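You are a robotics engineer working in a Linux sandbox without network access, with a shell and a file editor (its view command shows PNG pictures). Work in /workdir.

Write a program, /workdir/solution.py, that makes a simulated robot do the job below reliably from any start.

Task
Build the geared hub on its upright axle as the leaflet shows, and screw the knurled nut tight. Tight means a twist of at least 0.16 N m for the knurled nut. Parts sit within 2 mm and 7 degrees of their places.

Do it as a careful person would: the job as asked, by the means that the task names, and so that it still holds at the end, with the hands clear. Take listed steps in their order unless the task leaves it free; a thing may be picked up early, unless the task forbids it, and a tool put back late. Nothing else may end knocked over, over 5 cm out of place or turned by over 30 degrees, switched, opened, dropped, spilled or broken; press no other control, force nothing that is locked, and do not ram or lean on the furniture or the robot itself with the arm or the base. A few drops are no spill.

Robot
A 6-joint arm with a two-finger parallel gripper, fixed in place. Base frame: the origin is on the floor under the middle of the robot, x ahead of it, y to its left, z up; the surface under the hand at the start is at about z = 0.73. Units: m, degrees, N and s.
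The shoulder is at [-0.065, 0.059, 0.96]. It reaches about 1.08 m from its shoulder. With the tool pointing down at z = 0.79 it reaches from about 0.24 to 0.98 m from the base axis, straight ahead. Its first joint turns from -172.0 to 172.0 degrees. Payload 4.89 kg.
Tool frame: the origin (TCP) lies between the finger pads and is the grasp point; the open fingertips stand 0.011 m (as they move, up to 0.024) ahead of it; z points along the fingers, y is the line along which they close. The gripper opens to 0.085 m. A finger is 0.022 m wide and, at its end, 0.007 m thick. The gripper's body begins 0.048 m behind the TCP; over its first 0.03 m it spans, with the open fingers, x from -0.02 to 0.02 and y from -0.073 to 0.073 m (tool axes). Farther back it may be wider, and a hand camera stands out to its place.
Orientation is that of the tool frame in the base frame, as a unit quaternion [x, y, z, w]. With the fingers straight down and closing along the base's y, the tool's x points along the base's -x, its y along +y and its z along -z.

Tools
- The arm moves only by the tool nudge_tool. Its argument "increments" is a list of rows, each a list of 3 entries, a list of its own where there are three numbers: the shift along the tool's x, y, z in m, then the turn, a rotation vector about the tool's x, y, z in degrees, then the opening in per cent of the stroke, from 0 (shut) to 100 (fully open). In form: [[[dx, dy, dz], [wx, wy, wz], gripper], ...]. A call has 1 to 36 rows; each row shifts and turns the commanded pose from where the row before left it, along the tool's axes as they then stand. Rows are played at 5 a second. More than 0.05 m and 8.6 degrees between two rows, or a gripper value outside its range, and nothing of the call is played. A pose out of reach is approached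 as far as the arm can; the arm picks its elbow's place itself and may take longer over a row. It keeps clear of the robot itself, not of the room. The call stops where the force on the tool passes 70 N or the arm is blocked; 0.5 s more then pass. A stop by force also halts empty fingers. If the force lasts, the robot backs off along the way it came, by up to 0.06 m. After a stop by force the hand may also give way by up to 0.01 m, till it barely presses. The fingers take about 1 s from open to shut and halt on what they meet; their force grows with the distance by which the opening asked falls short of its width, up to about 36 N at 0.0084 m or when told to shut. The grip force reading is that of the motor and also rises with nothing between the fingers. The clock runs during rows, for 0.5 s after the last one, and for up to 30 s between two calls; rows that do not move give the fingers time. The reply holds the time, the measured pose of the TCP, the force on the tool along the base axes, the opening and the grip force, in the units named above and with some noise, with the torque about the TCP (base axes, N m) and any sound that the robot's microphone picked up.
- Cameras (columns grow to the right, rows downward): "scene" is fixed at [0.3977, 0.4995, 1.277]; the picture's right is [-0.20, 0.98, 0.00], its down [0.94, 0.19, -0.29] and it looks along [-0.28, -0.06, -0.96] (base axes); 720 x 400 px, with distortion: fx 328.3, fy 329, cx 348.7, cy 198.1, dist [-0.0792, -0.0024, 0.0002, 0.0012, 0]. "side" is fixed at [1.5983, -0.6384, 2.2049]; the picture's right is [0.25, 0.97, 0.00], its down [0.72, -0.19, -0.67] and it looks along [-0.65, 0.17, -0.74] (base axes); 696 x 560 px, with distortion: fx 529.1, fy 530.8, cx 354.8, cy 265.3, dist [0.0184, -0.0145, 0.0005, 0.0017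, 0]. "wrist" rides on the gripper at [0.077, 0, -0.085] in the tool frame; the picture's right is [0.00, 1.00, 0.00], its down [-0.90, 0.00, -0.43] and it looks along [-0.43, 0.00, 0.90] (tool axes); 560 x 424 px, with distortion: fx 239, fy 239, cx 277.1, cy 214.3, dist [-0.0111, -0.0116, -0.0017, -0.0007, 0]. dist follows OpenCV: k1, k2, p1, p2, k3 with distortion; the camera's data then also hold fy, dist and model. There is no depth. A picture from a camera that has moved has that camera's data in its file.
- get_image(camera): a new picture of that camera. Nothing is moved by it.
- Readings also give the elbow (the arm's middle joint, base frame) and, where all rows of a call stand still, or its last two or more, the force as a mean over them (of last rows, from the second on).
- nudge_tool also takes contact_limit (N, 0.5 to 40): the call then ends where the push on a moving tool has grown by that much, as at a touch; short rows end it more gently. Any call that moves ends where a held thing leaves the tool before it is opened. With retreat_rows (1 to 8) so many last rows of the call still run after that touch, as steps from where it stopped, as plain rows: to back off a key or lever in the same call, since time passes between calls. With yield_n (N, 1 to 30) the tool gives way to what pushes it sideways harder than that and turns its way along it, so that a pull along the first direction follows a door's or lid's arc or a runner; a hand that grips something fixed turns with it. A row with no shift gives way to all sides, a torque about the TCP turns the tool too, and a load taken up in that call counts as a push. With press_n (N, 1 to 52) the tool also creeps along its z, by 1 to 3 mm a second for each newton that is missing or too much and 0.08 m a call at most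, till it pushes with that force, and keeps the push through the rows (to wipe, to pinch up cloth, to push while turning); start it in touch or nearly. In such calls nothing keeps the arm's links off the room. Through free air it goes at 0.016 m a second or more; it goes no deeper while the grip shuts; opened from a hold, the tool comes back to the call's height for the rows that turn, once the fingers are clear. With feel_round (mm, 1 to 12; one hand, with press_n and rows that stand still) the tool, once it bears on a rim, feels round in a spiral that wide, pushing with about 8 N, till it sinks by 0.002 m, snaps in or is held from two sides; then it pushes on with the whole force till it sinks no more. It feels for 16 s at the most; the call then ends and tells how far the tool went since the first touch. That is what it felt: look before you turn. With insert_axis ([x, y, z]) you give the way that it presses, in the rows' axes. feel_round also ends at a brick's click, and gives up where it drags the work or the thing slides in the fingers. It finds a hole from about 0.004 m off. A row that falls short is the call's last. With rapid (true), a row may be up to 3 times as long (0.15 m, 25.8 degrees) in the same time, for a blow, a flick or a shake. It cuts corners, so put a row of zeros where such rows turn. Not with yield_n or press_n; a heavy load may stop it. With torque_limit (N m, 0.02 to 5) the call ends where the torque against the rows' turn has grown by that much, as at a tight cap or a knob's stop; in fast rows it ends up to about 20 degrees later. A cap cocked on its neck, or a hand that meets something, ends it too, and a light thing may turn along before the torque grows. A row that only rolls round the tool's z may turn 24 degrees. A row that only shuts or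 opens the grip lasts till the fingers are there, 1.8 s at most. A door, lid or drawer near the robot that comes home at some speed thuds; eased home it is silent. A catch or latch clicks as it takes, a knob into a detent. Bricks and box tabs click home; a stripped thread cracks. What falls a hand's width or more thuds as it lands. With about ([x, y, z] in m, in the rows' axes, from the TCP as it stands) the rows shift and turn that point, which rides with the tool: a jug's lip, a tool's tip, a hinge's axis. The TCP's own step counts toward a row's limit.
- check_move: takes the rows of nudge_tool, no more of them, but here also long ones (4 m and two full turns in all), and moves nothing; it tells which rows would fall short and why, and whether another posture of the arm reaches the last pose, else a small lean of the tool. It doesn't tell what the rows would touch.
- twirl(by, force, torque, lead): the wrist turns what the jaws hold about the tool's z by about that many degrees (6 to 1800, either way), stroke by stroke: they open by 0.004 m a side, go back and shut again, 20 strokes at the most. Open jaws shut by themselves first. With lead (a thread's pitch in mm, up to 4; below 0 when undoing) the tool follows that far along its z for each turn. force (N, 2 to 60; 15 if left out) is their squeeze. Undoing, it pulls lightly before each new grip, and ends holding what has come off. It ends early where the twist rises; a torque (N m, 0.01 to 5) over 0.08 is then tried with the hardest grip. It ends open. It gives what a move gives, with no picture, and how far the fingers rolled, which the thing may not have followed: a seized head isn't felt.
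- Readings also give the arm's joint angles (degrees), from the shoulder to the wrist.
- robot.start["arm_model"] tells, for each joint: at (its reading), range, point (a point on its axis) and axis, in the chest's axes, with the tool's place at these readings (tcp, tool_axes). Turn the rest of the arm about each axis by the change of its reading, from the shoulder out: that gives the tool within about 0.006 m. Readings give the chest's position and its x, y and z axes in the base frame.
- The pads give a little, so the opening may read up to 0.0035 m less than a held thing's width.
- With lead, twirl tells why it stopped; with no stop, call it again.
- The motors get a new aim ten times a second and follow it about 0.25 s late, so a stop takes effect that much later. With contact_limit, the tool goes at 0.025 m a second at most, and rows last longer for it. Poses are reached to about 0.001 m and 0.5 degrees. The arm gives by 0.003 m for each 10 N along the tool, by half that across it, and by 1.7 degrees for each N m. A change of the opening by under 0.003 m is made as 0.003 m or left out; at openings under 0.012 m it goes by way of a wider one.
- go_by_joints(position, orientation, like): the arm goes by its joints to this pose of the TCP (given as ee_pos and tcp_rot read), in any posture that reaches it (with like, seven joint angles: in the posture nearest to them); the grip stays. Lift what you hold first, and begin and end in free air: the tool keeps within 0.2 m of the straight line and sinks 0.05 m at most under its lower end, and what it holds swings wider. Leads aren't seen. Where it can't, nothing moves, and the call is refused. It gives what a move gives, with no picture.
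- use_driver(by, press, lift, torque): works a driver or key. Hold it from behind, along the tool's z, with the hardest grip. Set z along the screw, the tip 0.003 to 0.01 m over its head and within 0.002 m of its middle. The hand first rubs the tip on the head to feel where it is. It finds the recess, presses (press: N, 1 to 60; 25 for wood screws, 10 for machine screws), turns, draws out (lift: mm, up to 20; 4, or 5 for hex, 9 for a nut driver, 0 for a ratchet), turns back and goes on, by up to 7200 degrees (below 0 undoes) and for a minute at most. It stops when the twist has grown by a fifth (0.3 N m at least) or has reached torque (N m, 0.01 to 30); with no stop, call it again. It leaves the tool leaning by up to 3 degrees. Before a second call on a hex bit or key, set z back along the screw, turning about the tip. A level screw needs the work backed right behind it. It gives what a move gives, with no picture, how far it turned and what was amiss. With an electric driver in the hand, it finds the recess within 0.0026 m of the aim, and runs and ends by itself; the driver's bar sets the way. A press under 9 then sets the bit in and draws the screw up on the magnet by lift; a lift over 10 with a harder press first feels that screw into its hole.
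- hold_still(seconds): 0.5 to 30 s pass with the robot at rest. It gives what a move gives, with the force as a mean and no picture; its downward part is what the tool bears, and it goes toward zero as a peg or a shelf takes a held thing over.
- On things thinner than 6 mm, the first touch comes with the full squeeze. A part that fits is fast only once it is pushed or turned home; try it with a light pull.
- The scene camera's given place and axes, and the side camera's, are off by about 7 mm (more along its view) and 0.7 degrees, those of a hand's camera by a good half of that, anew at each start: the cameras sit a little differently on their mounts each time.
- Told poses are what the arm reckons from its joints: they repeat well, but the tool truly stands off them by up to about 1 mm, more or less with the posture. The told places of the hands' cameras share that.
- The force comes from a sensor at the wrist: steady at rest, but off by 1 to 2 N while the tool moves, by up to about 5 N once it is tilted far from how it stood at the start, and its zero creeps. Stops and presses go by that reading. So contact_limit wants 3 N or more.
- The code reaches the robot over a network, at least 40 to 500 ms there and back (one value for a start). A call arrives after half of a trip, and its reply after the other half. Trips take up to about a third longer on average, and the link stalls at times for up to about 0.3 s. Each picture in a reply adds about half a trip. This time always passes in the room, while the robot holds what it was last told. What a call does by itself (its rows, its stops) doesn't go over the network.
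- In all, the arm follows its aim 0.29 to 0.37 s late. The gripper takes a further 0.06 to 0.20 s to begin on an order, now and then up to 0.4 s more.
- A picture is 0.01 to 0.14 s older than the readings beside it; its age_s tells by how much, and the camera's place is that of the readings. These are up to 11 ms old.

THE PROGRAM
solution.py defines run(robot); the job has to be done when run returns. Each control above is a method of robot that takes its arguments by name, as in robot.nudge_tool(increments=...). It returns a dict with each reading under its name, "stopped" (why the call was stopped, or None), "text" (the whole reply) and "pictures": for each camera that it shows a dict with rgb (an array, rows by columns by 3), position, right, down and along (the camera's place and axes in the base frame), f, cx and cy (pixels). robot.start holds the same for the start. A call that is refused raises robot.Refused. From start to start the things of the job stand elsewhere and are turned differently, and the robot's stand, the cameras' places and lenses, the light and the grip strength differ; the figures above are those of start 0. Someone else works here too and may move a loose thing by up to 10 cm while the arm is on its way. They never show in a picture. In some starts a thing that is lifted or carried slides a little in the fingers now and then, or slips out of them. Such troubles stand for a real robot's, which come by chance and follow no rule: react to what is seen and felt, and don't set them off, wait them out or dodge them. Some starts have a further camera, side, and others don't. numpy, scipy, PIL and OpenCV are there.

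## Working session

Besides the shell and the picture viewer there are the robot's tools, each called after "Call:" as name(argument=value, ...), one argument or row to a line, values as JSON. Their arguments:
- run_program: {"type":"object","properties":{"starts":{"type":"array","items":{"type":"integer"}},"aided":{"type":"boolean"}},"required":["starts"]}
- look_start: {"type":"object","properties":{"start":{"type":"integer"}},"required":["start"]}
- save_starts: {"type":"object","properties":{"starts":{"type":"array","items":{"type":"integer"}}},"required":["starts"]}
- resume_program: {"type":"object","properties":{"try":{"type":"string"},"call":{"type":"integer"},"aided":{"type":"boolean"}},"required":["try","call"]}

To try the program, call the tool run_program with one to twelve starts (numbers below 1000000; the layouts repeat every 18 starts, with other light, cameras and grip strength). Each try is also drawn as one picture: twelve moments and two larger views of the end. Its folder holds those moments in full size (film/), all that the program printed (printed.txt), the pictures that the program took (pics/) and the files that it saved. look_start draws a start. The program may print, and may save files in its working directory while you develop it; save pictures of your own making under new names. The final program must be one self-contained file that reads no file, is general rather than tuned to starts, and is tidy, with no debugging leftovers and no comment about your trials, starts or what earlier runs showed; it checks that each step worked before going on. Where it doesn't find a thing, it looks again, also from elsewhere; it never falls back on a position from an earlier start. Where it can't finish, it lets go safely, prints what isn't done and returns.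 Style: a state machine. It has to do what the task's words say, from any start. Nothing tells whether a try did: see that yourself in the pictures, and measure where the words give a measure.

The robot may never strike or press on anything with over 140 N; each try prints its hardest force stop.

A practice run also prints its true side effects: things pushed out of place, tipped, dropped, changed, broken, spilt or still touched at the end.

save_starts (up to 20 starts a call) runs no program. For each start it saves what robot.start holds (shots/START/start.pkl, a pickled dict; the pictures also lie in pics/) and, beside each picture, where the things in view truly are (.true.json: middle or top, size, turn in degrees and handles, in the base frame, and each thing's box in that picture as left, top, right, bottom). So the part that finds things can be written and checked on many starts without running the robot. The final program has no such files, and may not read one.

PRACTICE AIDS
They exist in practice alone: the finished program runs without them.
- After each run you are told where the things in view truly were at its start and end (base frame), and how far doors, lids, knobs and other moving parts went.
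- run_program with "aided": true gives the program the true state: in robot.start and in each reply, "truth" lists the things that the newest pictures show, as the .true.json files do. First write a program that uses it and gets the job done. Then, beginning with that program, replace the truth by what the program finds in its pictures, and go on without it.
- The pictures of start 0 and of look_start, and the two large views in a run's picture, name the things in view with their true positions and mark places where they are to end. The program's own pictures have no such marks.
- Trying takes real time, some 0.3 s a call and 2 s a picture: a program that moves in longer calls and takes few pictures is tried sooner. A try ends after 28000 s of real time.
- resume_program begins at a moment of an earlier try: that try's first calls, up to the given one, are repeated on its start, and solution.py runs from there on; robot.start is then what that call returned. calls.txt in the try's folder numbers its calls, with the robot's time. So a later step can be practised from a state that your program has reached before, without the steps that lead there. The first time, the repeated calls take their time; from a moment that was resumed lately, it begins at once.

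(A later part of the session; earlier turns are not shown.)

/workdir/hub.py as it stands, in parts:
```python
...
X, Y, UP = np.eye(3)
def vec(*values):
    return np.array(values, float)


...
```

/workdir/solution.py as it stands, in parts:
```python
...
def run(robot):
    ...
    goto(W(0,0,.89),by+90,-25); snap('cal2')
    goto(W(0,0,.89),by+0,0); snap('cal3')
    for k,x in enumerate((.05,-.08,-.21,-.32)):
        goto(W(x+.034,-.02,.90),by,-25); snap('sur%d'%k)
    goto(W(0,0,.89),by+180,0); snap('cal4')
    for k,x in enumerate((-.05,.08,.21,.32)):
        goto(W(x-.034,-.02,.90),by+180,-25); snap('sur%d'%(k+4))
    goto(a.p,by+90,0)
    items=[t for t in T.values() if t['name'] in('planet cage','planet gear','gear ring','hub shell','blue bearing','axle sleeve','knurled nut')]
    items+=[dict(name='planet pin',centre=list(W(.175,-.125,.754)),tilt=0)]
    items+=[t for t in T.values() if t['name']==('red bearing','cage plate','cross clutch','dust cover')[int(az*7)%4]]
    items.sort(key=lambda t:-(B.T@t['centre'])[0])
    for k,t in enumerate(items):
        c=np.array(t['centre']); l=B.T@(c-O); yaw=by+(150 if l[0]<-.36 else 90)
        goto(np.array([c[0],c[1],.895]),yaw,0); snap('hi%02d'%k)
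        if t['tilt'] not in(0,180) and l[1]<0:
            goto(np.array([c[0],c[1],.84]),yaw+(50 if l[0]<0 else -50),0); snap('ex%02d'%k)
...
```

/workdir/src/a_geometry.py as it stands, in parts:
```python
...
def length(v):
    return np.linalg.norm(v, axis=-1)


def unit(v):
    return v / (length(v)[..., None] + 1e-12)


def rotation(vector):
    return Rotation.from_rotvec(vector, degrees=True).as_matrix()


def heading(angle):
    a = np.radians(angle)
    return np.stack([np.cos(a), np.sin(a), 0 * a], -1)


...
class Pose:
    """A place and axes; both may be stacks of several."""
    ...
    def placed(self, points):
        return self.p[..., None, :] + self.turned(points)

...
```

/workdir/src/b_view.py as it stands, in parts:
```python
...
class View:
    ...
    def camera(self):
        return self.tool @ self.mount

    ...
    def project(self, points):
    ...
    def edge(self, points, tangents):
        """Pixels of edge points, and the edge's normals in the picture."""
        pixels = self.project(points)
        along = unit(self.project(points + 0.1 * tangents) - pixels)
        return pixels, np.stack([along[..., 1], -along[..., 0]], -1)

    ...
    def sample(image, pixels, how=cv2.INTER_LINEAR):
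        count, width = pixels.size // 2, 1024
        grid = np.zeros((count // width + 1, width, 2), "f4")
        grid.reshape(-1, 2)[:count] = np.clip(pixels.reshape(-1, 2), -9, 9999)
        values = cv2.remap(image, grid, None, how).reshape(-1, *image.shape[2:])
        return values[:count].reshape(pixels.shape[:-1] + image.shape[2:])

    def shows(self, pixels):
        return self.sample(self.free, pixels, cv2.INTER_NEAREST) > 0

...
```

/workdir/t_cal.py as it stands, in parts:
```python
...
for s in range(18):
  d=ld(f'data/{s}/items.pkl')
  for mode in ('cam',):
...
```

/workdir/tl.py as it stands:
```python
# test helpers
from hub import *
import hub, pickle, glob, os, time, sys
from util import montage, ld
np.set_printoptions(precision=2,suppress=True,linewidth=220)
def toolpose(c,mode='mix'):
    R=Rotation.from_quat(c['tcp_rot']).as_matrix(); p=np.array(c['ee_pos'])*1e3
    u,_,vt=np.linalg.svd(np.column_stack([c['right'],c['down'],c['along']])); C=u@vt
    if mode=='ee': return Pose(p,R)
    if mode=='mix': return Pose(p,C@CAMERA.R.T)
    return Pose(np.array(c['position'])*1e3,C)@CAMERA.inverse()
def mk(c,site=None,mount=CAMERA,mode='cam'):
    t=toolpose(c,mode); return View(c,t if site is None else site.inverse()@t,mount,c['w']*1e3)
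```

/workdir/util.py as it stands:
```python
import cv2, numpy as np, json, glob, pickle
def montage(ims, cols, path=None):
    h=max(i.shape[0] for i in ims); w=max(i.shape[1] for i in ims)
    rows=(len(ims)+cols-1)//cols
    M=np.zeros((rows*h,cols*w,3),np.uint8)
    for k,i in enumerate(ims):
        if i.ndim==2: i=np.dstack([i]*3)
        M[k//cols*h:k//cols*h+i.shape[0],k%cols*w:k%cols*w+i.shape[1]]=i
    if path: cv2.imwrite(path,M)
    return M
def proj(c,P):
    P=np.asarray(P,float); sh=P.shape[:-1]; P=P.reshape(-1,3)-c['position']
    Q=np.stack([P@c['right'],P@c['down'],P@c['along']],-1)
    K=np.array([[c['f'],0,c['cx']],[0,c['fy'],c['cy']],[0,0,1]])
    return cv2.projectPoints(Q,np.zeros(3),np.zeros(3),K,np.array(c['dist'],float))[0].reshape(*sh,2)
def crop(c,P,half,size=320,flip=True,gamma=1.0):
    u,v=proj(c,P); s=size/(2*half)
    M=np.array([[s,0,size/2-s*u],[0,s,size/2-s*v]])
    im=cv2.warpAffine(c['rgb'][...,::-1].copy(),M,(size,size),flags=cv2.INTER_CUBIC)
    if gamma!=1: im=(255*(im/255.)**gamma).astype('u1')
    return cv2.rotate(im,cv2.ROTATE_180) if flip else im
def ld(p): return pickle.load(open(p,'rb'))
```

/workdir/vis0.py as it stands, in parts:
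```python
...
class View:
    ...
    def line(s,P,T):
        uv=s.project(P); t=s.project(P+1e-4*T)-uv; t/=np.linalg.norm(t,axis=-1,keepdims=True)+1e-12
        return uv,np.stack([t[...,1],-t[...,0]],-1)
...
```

```bash
cd /workdir && cat >> tl.py <<'E'
CAL=pickle.load(open('cal.pkl','rb')) if os.path.exists('cal.pkl') else {}
def dv(s,n):
    site,mount=CAL[s]; c=ld(f'data/{s}/{n}.pkl'); v=mk(c,site,mount); v.rgb=c['rgb']; return v
def local(s,t):
    d=ld(f'data/{s}/items.pkl'); return rotation(-d['yaw']*UP)@(np.array(t['centre'])-d['O'])*1e3-742*UP
def rectify(v,pose,half,size=300,z=0,gamma=.7):
    g=np.linspace(-half,half,size); x,y=np.meshgrid(g,-g)
    px=v.project(pose.placed(np.stack([x,y,0*x+z],-1).reshape(-1,3))).reshape(size,size,2)
    im=v.sample(np.ascontiguousarray(v.rgb[...,::-1]),px,cv2.INTER_CUBIC); return (255*(im/255.)**gamma).astype('u1')
E
cat > t_prof.py <<'E'
from tl import *
it=ld('runs/005_start0/items.pkl'); site,mount=CAL[0]; ims=[]
it=it['items'] if isinstance(it,dict) else it
seen=set()
for k,t in enumerate(it):
    if t['name'] in seen or not os.path.exists(f'runs/005_start0/top{k:02d}.pkl'): continue
    if t['tilt']: continue
    seen.add(t['name'])
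    c=ld(f'runs/005_start0/top{k:02d}.pkl'); c.setdefault('w',.085); v=mk(c,site,mount); v.rgb=c['rgb']
    p=local(0,t); h=t['size'][2]*1e3; half=max(t['size'][0]*1e3*.6,10); print(t['name'],p,t['size'],t['yaw'],v.camera.p)
    im=rectify(v,Pose(p),half,440,h/2).copy()
    for r in range(-int(half),int(half)+1):
        x=int(round(219.5+r*219.5/half)); cv2.line(im,(x,220),(x,226 if r%5 else 236),(0,0,255),1)
    cv2.putText(im,t['name'],(2,14),0,.5,(0,0,255),1); ims.append(im)
for s,nm in ((8,'planet cage'),(9,'planet cage')):
    d=ld(f'data/{s}/items.pkl')
    for k,t in enumerate(d['items']):
        if t['name']==nm:
            half=33; im=rectify(dv(s,f'lo{k:02d}'),Pose(local(s,t)),half,440,7).copy(); print(t)
            for r in range(-int(half),int(half)+1):
                x=int(round(219.5+r*219.5/half)); cv2.line(im,(x,220),(x,226 if r%5 else 236),(0,0,255),1)
            ims.append(im)
montage(ims,4,'t.png')
E
python3 t_prof.py
```

```text
Traceback (most recent call last):
  File "/workdir/t_prof.py", line 6, in <module>
    if t['name'] in seen or not os.path.exists(f'runs/005_start0/top{k:02d}.pkl'): continue
       ~^^^^^^^^
TypeError: tuple indices must be integers or slices, not str
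```

View /workdir/t.png

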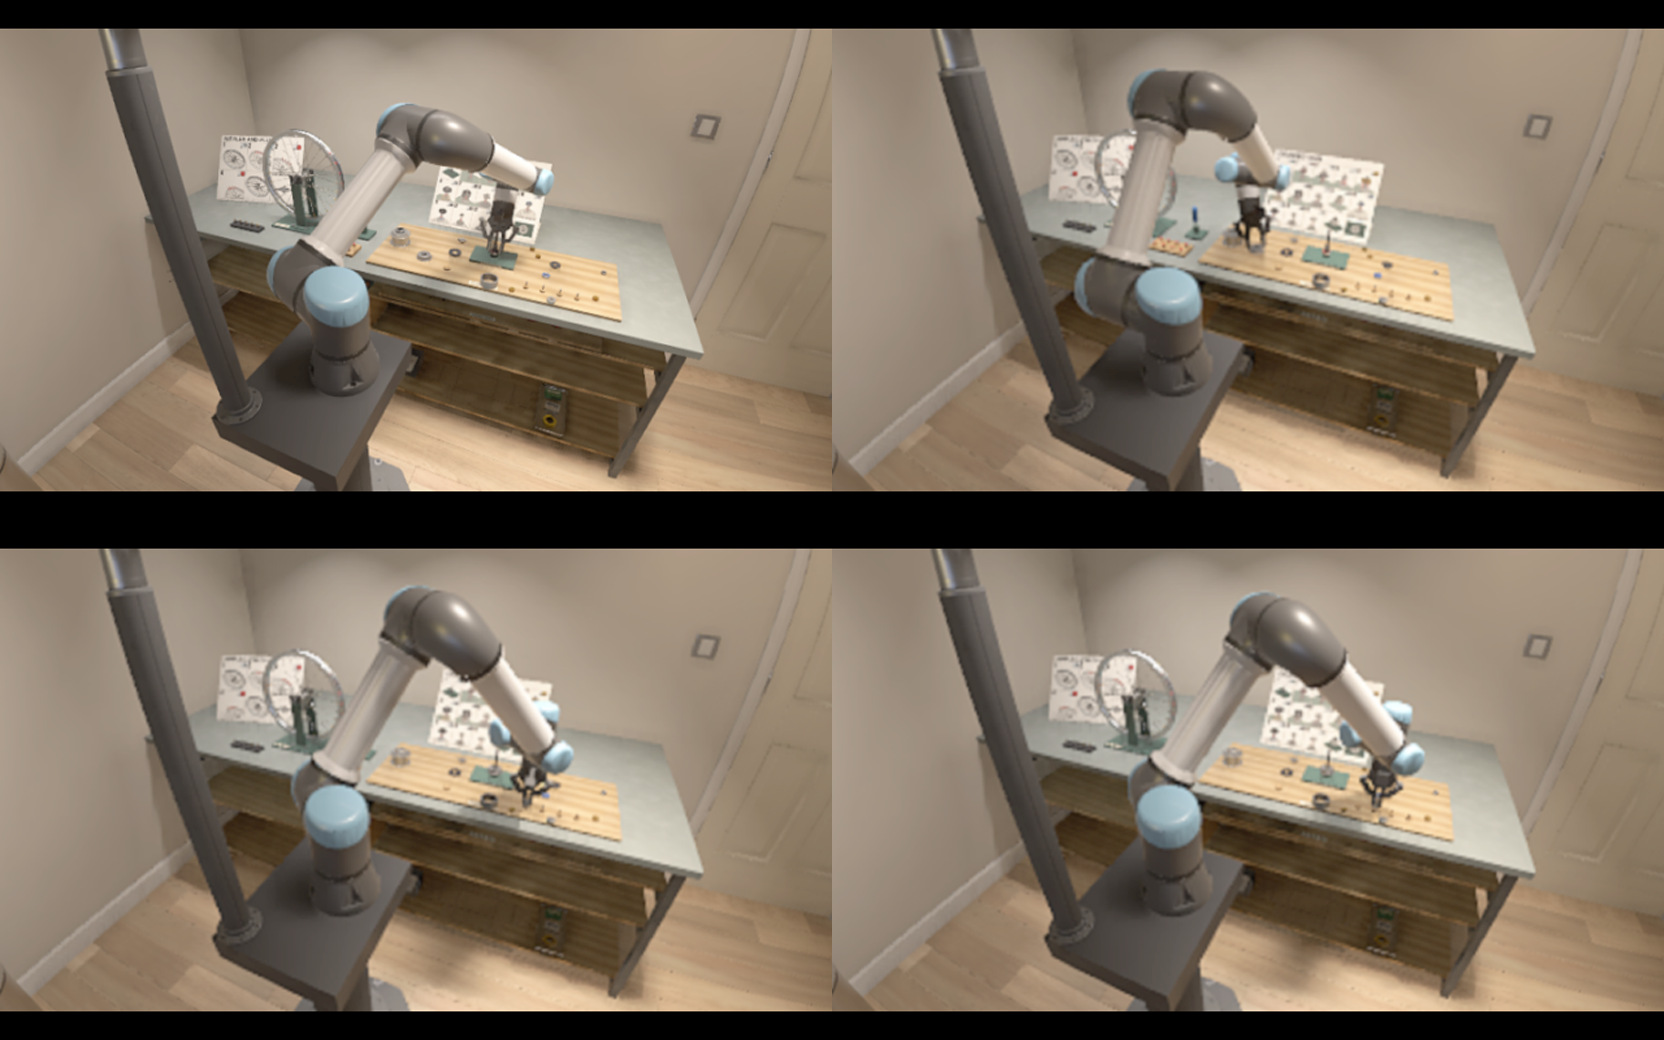

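```bash
cd /workdir && python3 -c "
from util import *
it=ld('runs/005_start0/items.pkl'); print(it[:2]); print(len(it))" && sed -i "s/^it=it\['items'\].*/it=[[x for x in t if isinstance(x,dict)][0] if any(isinstance(x,dict) for x in t) else t for t in it]/" t_prof.py && python3 t_prof.py
```

```text
[('hub shell', [-0.139, 0.551, 0.769]), ('gear ring', [-0.063, 0.744, 0.754])]
16Traceback (most recent call last):
  File "/workdir/t_prof.py", line 6, in <module>
    if t['name'] in seen or not os.path.exists(f'runs/005_start0/top{k:02d}.pkl'): continue
       ~^^^^^^^^
TypeError: tuple indices must be integers or slices, not str
```

```bash
cd /workdir && sed -i "s/^it=\[\[x.*/TR=ld('data\/0\/items.pkl')['truth']; it=[min(TR,key=lambda u:length(np.array(u['centre'])-t[1])) for t in it]/" t_prof.py && python3 t_prof.py
```

```text
hub shell [-344.  -59.   27.] [0.075, 0.075, 0.055] -153.0 [-345.04  -84.51  192.68]
gear ring [-268.  134.   12.] [0.055, 0.055, 0.024] 24.0 [-269.06  107.15  160.37]
red bearing [-130. -115.   11.] [0.03, 0.03, 0.007] 0.0 [-130.6  -140.47  160.67]
cage plate [-130.  -25.   11.] [0.044, 0.044, 0.007] 0.0 [-131.15  -51.07  160.78]
cross clutch [-130.   70.   11.] [0.034, 0.034, 0.007] 0.0 [-131.32   43.44  160.97]
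planet gear [ -24. -123.    5.] [0.015, 0.015, 0.01] -161.0 [ -24.3  -149.1   160.79]
hub axle [-0.  0. 57.] [0.15, 0.1, 0.115] 0.0 [ -1.18 -25.88 252.48]
planet pin [ 175. -125.   12.] [0.005, 0.005, 0.024] 0.0 [ 174.61 -151.07  159.78]
knurled nut [193. -34.   5.] [0.026, 0.026, 0.01] 168.0 [192.03 -60.55 160.37]
dust cover [200.  30.  11.] [0.036, 0.036, 0.006] 0.0 [198.2    4.34 160.49]
axle sleeve [ 313. -104.    4.] [0.017, 0.017, 0.009] -89.0 [ 312.39 -130.48  159.77]
blue bearing [ 321. -145.    4.] [0.026, 0.026, 0.008] -57.0 [ 319.91 -169.78  160.48]
{'name': 'planet cage', 'centre': [-0.218, 0.694, 0.749], 'size': [0.055, 0.055, 0.014], 'yaw': 108.0, 'tilt': 0, 'foot_top_z': [0.742, 0.756]}
{'name': 'planet cage', 'centre': [0.363, 0.498, 0.749], 'size': [0.055, 0.055, 0.014], 'yaw': -140.0, 'tilt': 0, 'foot_top_z': [0.742, 0.756]}
```

View /workdir/t.png

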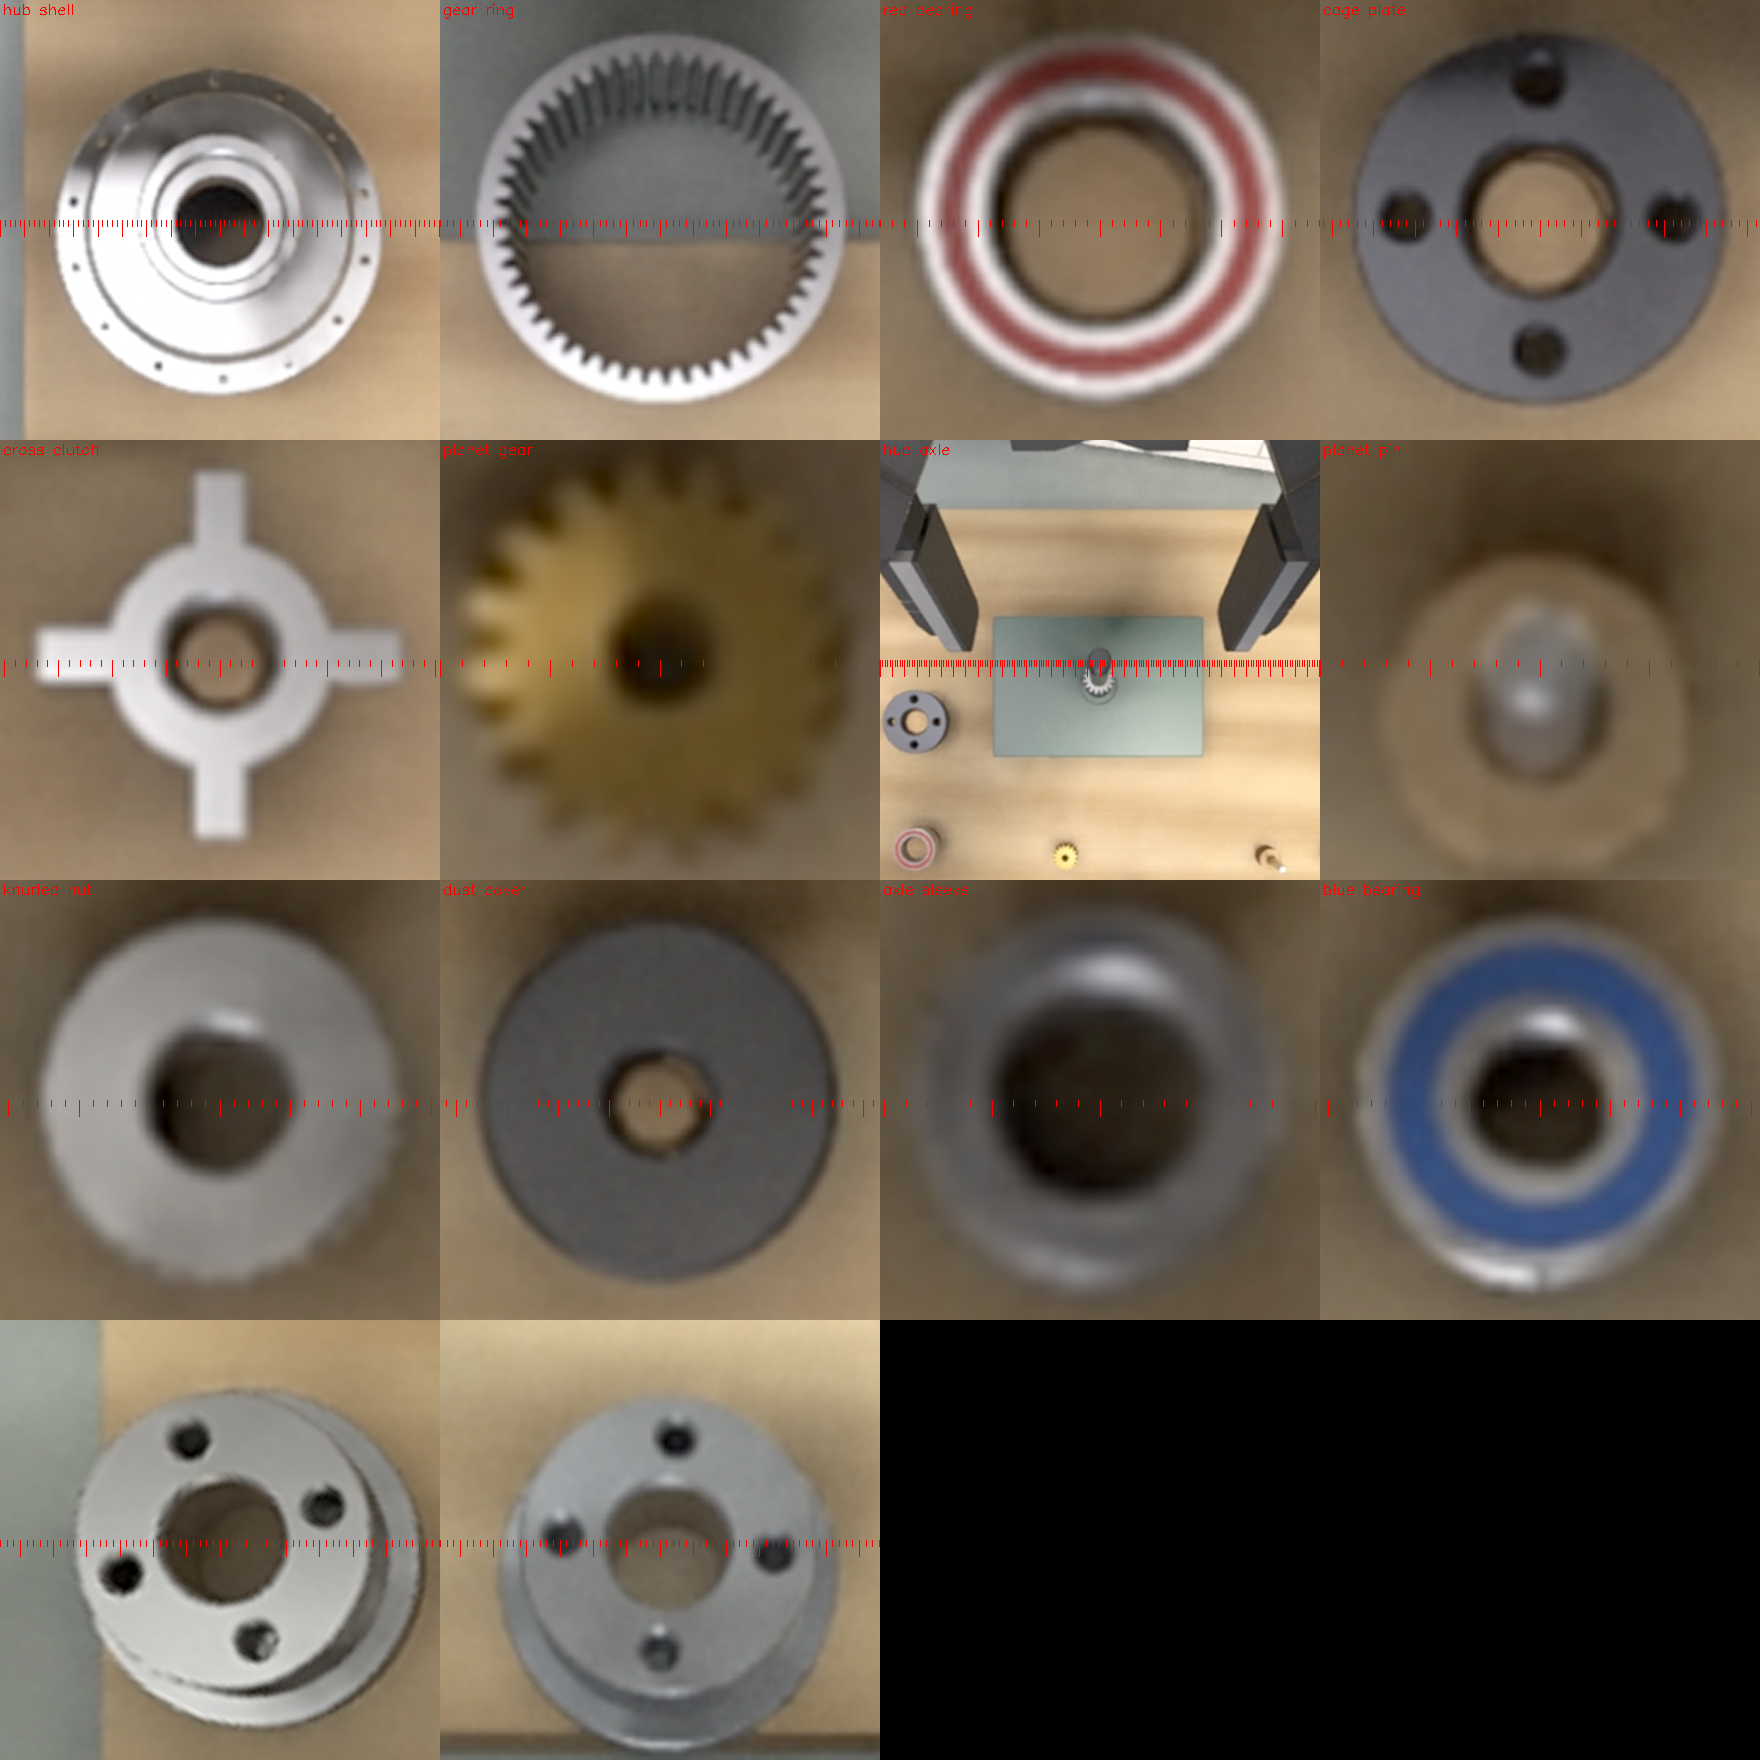

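```bash
cd /workdir && cat > t_prof2.py <<'E'
from tl import *
ims=[]
def side(v,p,half,z0,z1,k=8):
    e=unit((v.camera.p-p)*[1,1,0]); t=np.cross(UP,e)
    u,z=np.meshgrid(np.arange(-half,half,1/k),np.arange(z1,z0,-1/k))
    im=v.sample(np.ascontiguousarray(v.rgb[...,::-1]),v.project(p*[1,1,0]+u[...,None]*t+z[...,None]*UP),cv2.INTER_CUBIC); im=(255*(im/255)**.7).astype('u1')
    for zz in range(0,z1,5): y=(z1-zz)*k; cv2.line(im,(0,y),(30,y),(0,0,255),1); cv2.putText(im,str(zz),(0,y-2),0,.4,(0,0,255),1)
    for uu in range(-half,half+1,5): cv2.line(im,((uu+half)*k,0),((uu+half)*k,15),(0,0,255),1)
    return im
site,mount=CAL[0]; c=ld('runs/005_start0/obl00.pkl'); c.setdefault('w',.085); v=mk(c,site,mount); v.rgb=c['rgb']; print(v.camera.p)
ims.append(side(v,vec(-344,-59,0),45,-30,85))
for s in (11,):
    d=ld(f'data/{s}/items.pkl'); t=d['items'][11]; v=dv(s,'lo11'); ims.append(side(v,local(s,t),45,-30,85)); print(v.camera.p-local(s,t))
montage(ims,2,'t.png')
E
python3 t_prof2.py
```

```text
[-344.7  -151.48  138.56]
[  0.42 -81.47 162.89]
```

View /workdir/t.png

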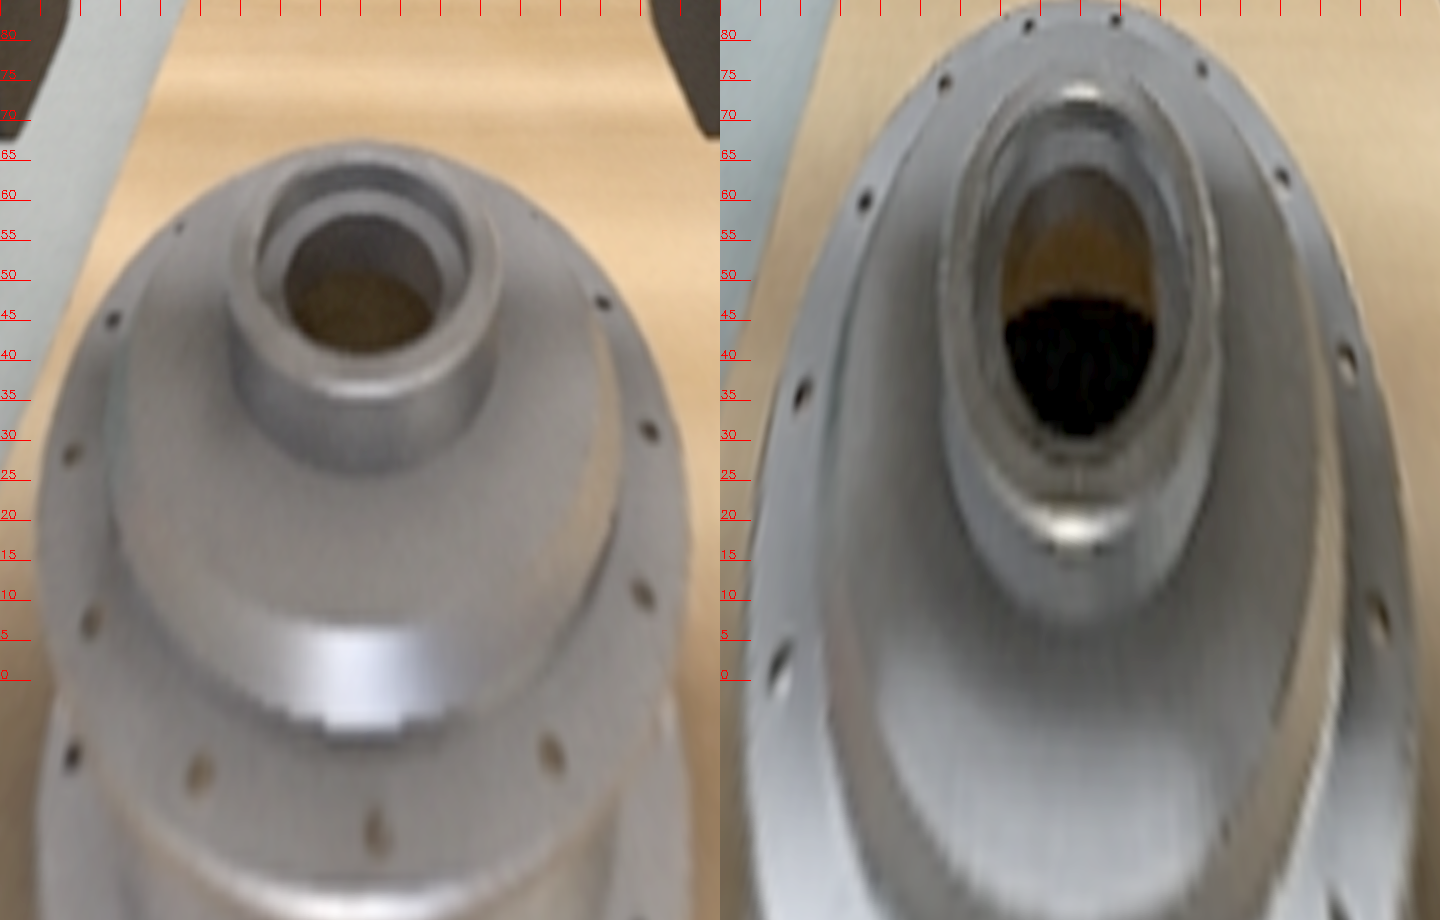

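```bash
cd /workdir && cat >> tl.py <<'E'
def truths(s):
    d=ld(f'data/{s}/items.pkl'); out=[]
    for t in d['truth']:
        if any(k in t['name'] for k in('bearing','planet','cage plate','gear ring','clutch','hub shell','dust cover','sleeve','knurled')) and t['centre'][2]>.7:
            out.append((t['name'],local(s,t),t['yaw']-d['yaw'],t['tilt']))
    return out
def allviews(s,pre='hles'):
    return {os.path.basename(f)[:-4]:dv(s,os.path.basename(f)[:-4]) for f in sorted(glob.glob(f'data/{s}/[{pre}]*.pkl'))}
E
cat > t_hough.py <<'E'
from tl import *
H={'hub shell':(55,40),'planet cage':(14,30),'gear ring':(24,30),'knurled nut':(10,15),'axle sleeve':(9,11),'blue bearing':(8,15),'red bearing':(7,17),'cage plate':(7,25),'dust cover':(6,20),'planet gear':(10,11),'planet pin':(24,9),'cross clutch':(7,19)}
acc={}; ang=heading(np.arange(0,360,10)); tan=np.cross(UP,ang)
for s in range(0,18):
    V=allviews(s,'hle')
    for nm,p,yaw,tilt in truths(s):
        if tilt or p[2]<0: continue
        h,R=H[nm]; rs=np.linspace(0.5,R,80); zs=np.linspace(2,-h-2,80)
        near=sorted([v for v in V.values() if v.shows(v.project(p[None]))[0]],key=lambda v:length(v.camera.p-p))[:4]
        for v in near:
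            P=p+rs[None,:,None,None]*ang+(zs[:,None,None,None]+h/2)*UP
            px,n=v.edge(P,tan); t=v.sample(v.tensor,px); ok=v.shows(px)
            g=(t[...,2]+t[...,0]*(n[...,0]**2-n[...,1]**2)+t[...,1]*2*n[...,0]*n[...,1])/2
            a=acc.setdefault(nm,[0,0]); a[0]+=(np.sqrt(np.sqrt(np.maximum(g,0)))*ok).sum(-1); a[1]+=ok.sum(-1)
ims=[]
for nm,(a,n) in acc.items():
    m=a/np.maximum(n,1); h,R=H[nm]; rs=np.linspace(0.5,R,80); zs=np.linspace(2,-h-2,80)
    pk=np.argwhere((m==cv2.dilate(m.astype('f8'),np.ones((9,5))))&(m>m.min()+.3*np.ptp(m)))
    print(nm,[(round(rs[j],1),round(-zs[i],1),round(m[i,j],2)) for i,j in pk.tolist()].__repr__().replace('np.float64','').replace('np.float32',''))
    im=cv2.resize(cv2.applyColorMap(((m-m.min())/np.ptp(m)*255).astype('u1'),cv2.COLORMAP_VIRIDIS),(400,400),interpolation=cv2.INTER_CUBIC); cv2.putText(im,f'{nm} R{R} h{h}',(2,395),0,.5,(255,255,255),1); ims.append(im)
montage(ims,4,'t.png')
E
time python3 t_hough.py
```

```text
red bearing [((11.2), (-0.6), (0.51)), ((13.2), (-0.6), (0.5)), ((9.3), (0.5), (0.55)), ((11.2), (2.3), (0.5)), ((9.1), (5.1), (0.5)), ((13.2), (8.3), (0.46))]
planet gear [((2.2), (-0.4), (0.68)), ((8.6), (0.7), (0.42)), ((0.5), (2.1), (0.5)), ((9.1), (2.4), (0.42)), ((8.3), (8.6), (0.44))]
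cage plate [((22.2), (0.2), (0.48)), ((9.2), (0.8), (0.53)), ((7.6), (3.3), (0.59))]
gear ring [((14.3), (-2.0), (0.24)), ((16.2), (-2.0), (0.24)), ((23.3), (-0.2), (0.49)), ((27.8), (0.1), (0.42)), ((26.3), (4.0), (0.4)), ((20.7), (11.5), (0.32)), ((29.3), (16.8), (0.29)), ((23.3), (22.5), (0.33)), ((26.3), (26.0), (0.34))]
cross clutch [((0.7), (-2.0), (0.37)), ((10.6), (-0.1), (0.38)), ((5.2), (0.4), (0.56)), ((3.3), (3.0), (0.42)), ((8.7), (8.6), (0.36))]
hub shell [((15.0), (2.5), (0.36)), ((9.5), (4.0), (0.62)), ((0.5), (6.2), (0.29)), ((17.0), (8.5), (0.37)), ((28.0), (8.5), (0.31)), ((3.0), (9.2), (0.29)), ((13.0), (11.4), (0.33)), ((30.5), (15.2), (0.33)), ((37.5), (16.7), (0.4)), ((28.5), (22.6), (0.29)), ((0.5), (24.1), (0.34)), ((0.5), (32.4), (0.32)), ((6.0), (33.8), (0.28)), ((3.5), (39.1), (0.3)), ((37.5), (51.0), (0.33))]
blue bearing [((10.8), (-0.2), (0.54)), ((7.5), (-0.0), (0.52)), ((4.9), (0.4), (0.56)), ((12.1), (1.8), (0.49)), ((9.3), (3.9), (0.46)), ((0.5), (10.0), (0.36)), ((2.3), (10.0), (0.35))]
dust cover [((5.2), (0.8), (0.53)), ((18.0), (1.5), (0.49)), ((3.7), (2.7), (0.58))]
axle sleeve [((5.2), (0.1), (0.5)), ((8.3), (0.1), (0.4)), ((8.3), (7.9), (0.37))]
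knurled nut [((12.6), (0.1), (0.4)), ((5.1), (0.3), (0.56)), ((9.3), (9.2), (0.28)), ((0.5), (10.2), (0.27)), ((11.0), (11.8), (0.28))]
planet pin [((2.1), (0.1), (0.44)), ((0.5), (3.0), (0.35)), ((3.4), (15.0), (0.41)), ((7.8), (15.7), (0.35)), ((0.5), (18.9), (0.32)), ((6.1), (19.3), (0.33)), ((7.5), (23.9), (0.4))]
planet cage [((22.5), (0.5), (0.37)), ((9.5), (1.0), (0.55)), ((24.4), (3.2), (0.32)), ((27.4), (10.5), (0.4)), ((8.0), (11.0), (0.3)), ((21.8), (11.4), (0.32))]
real	0m54.105s
user	0m52.024s
sys	0m1.952s
```

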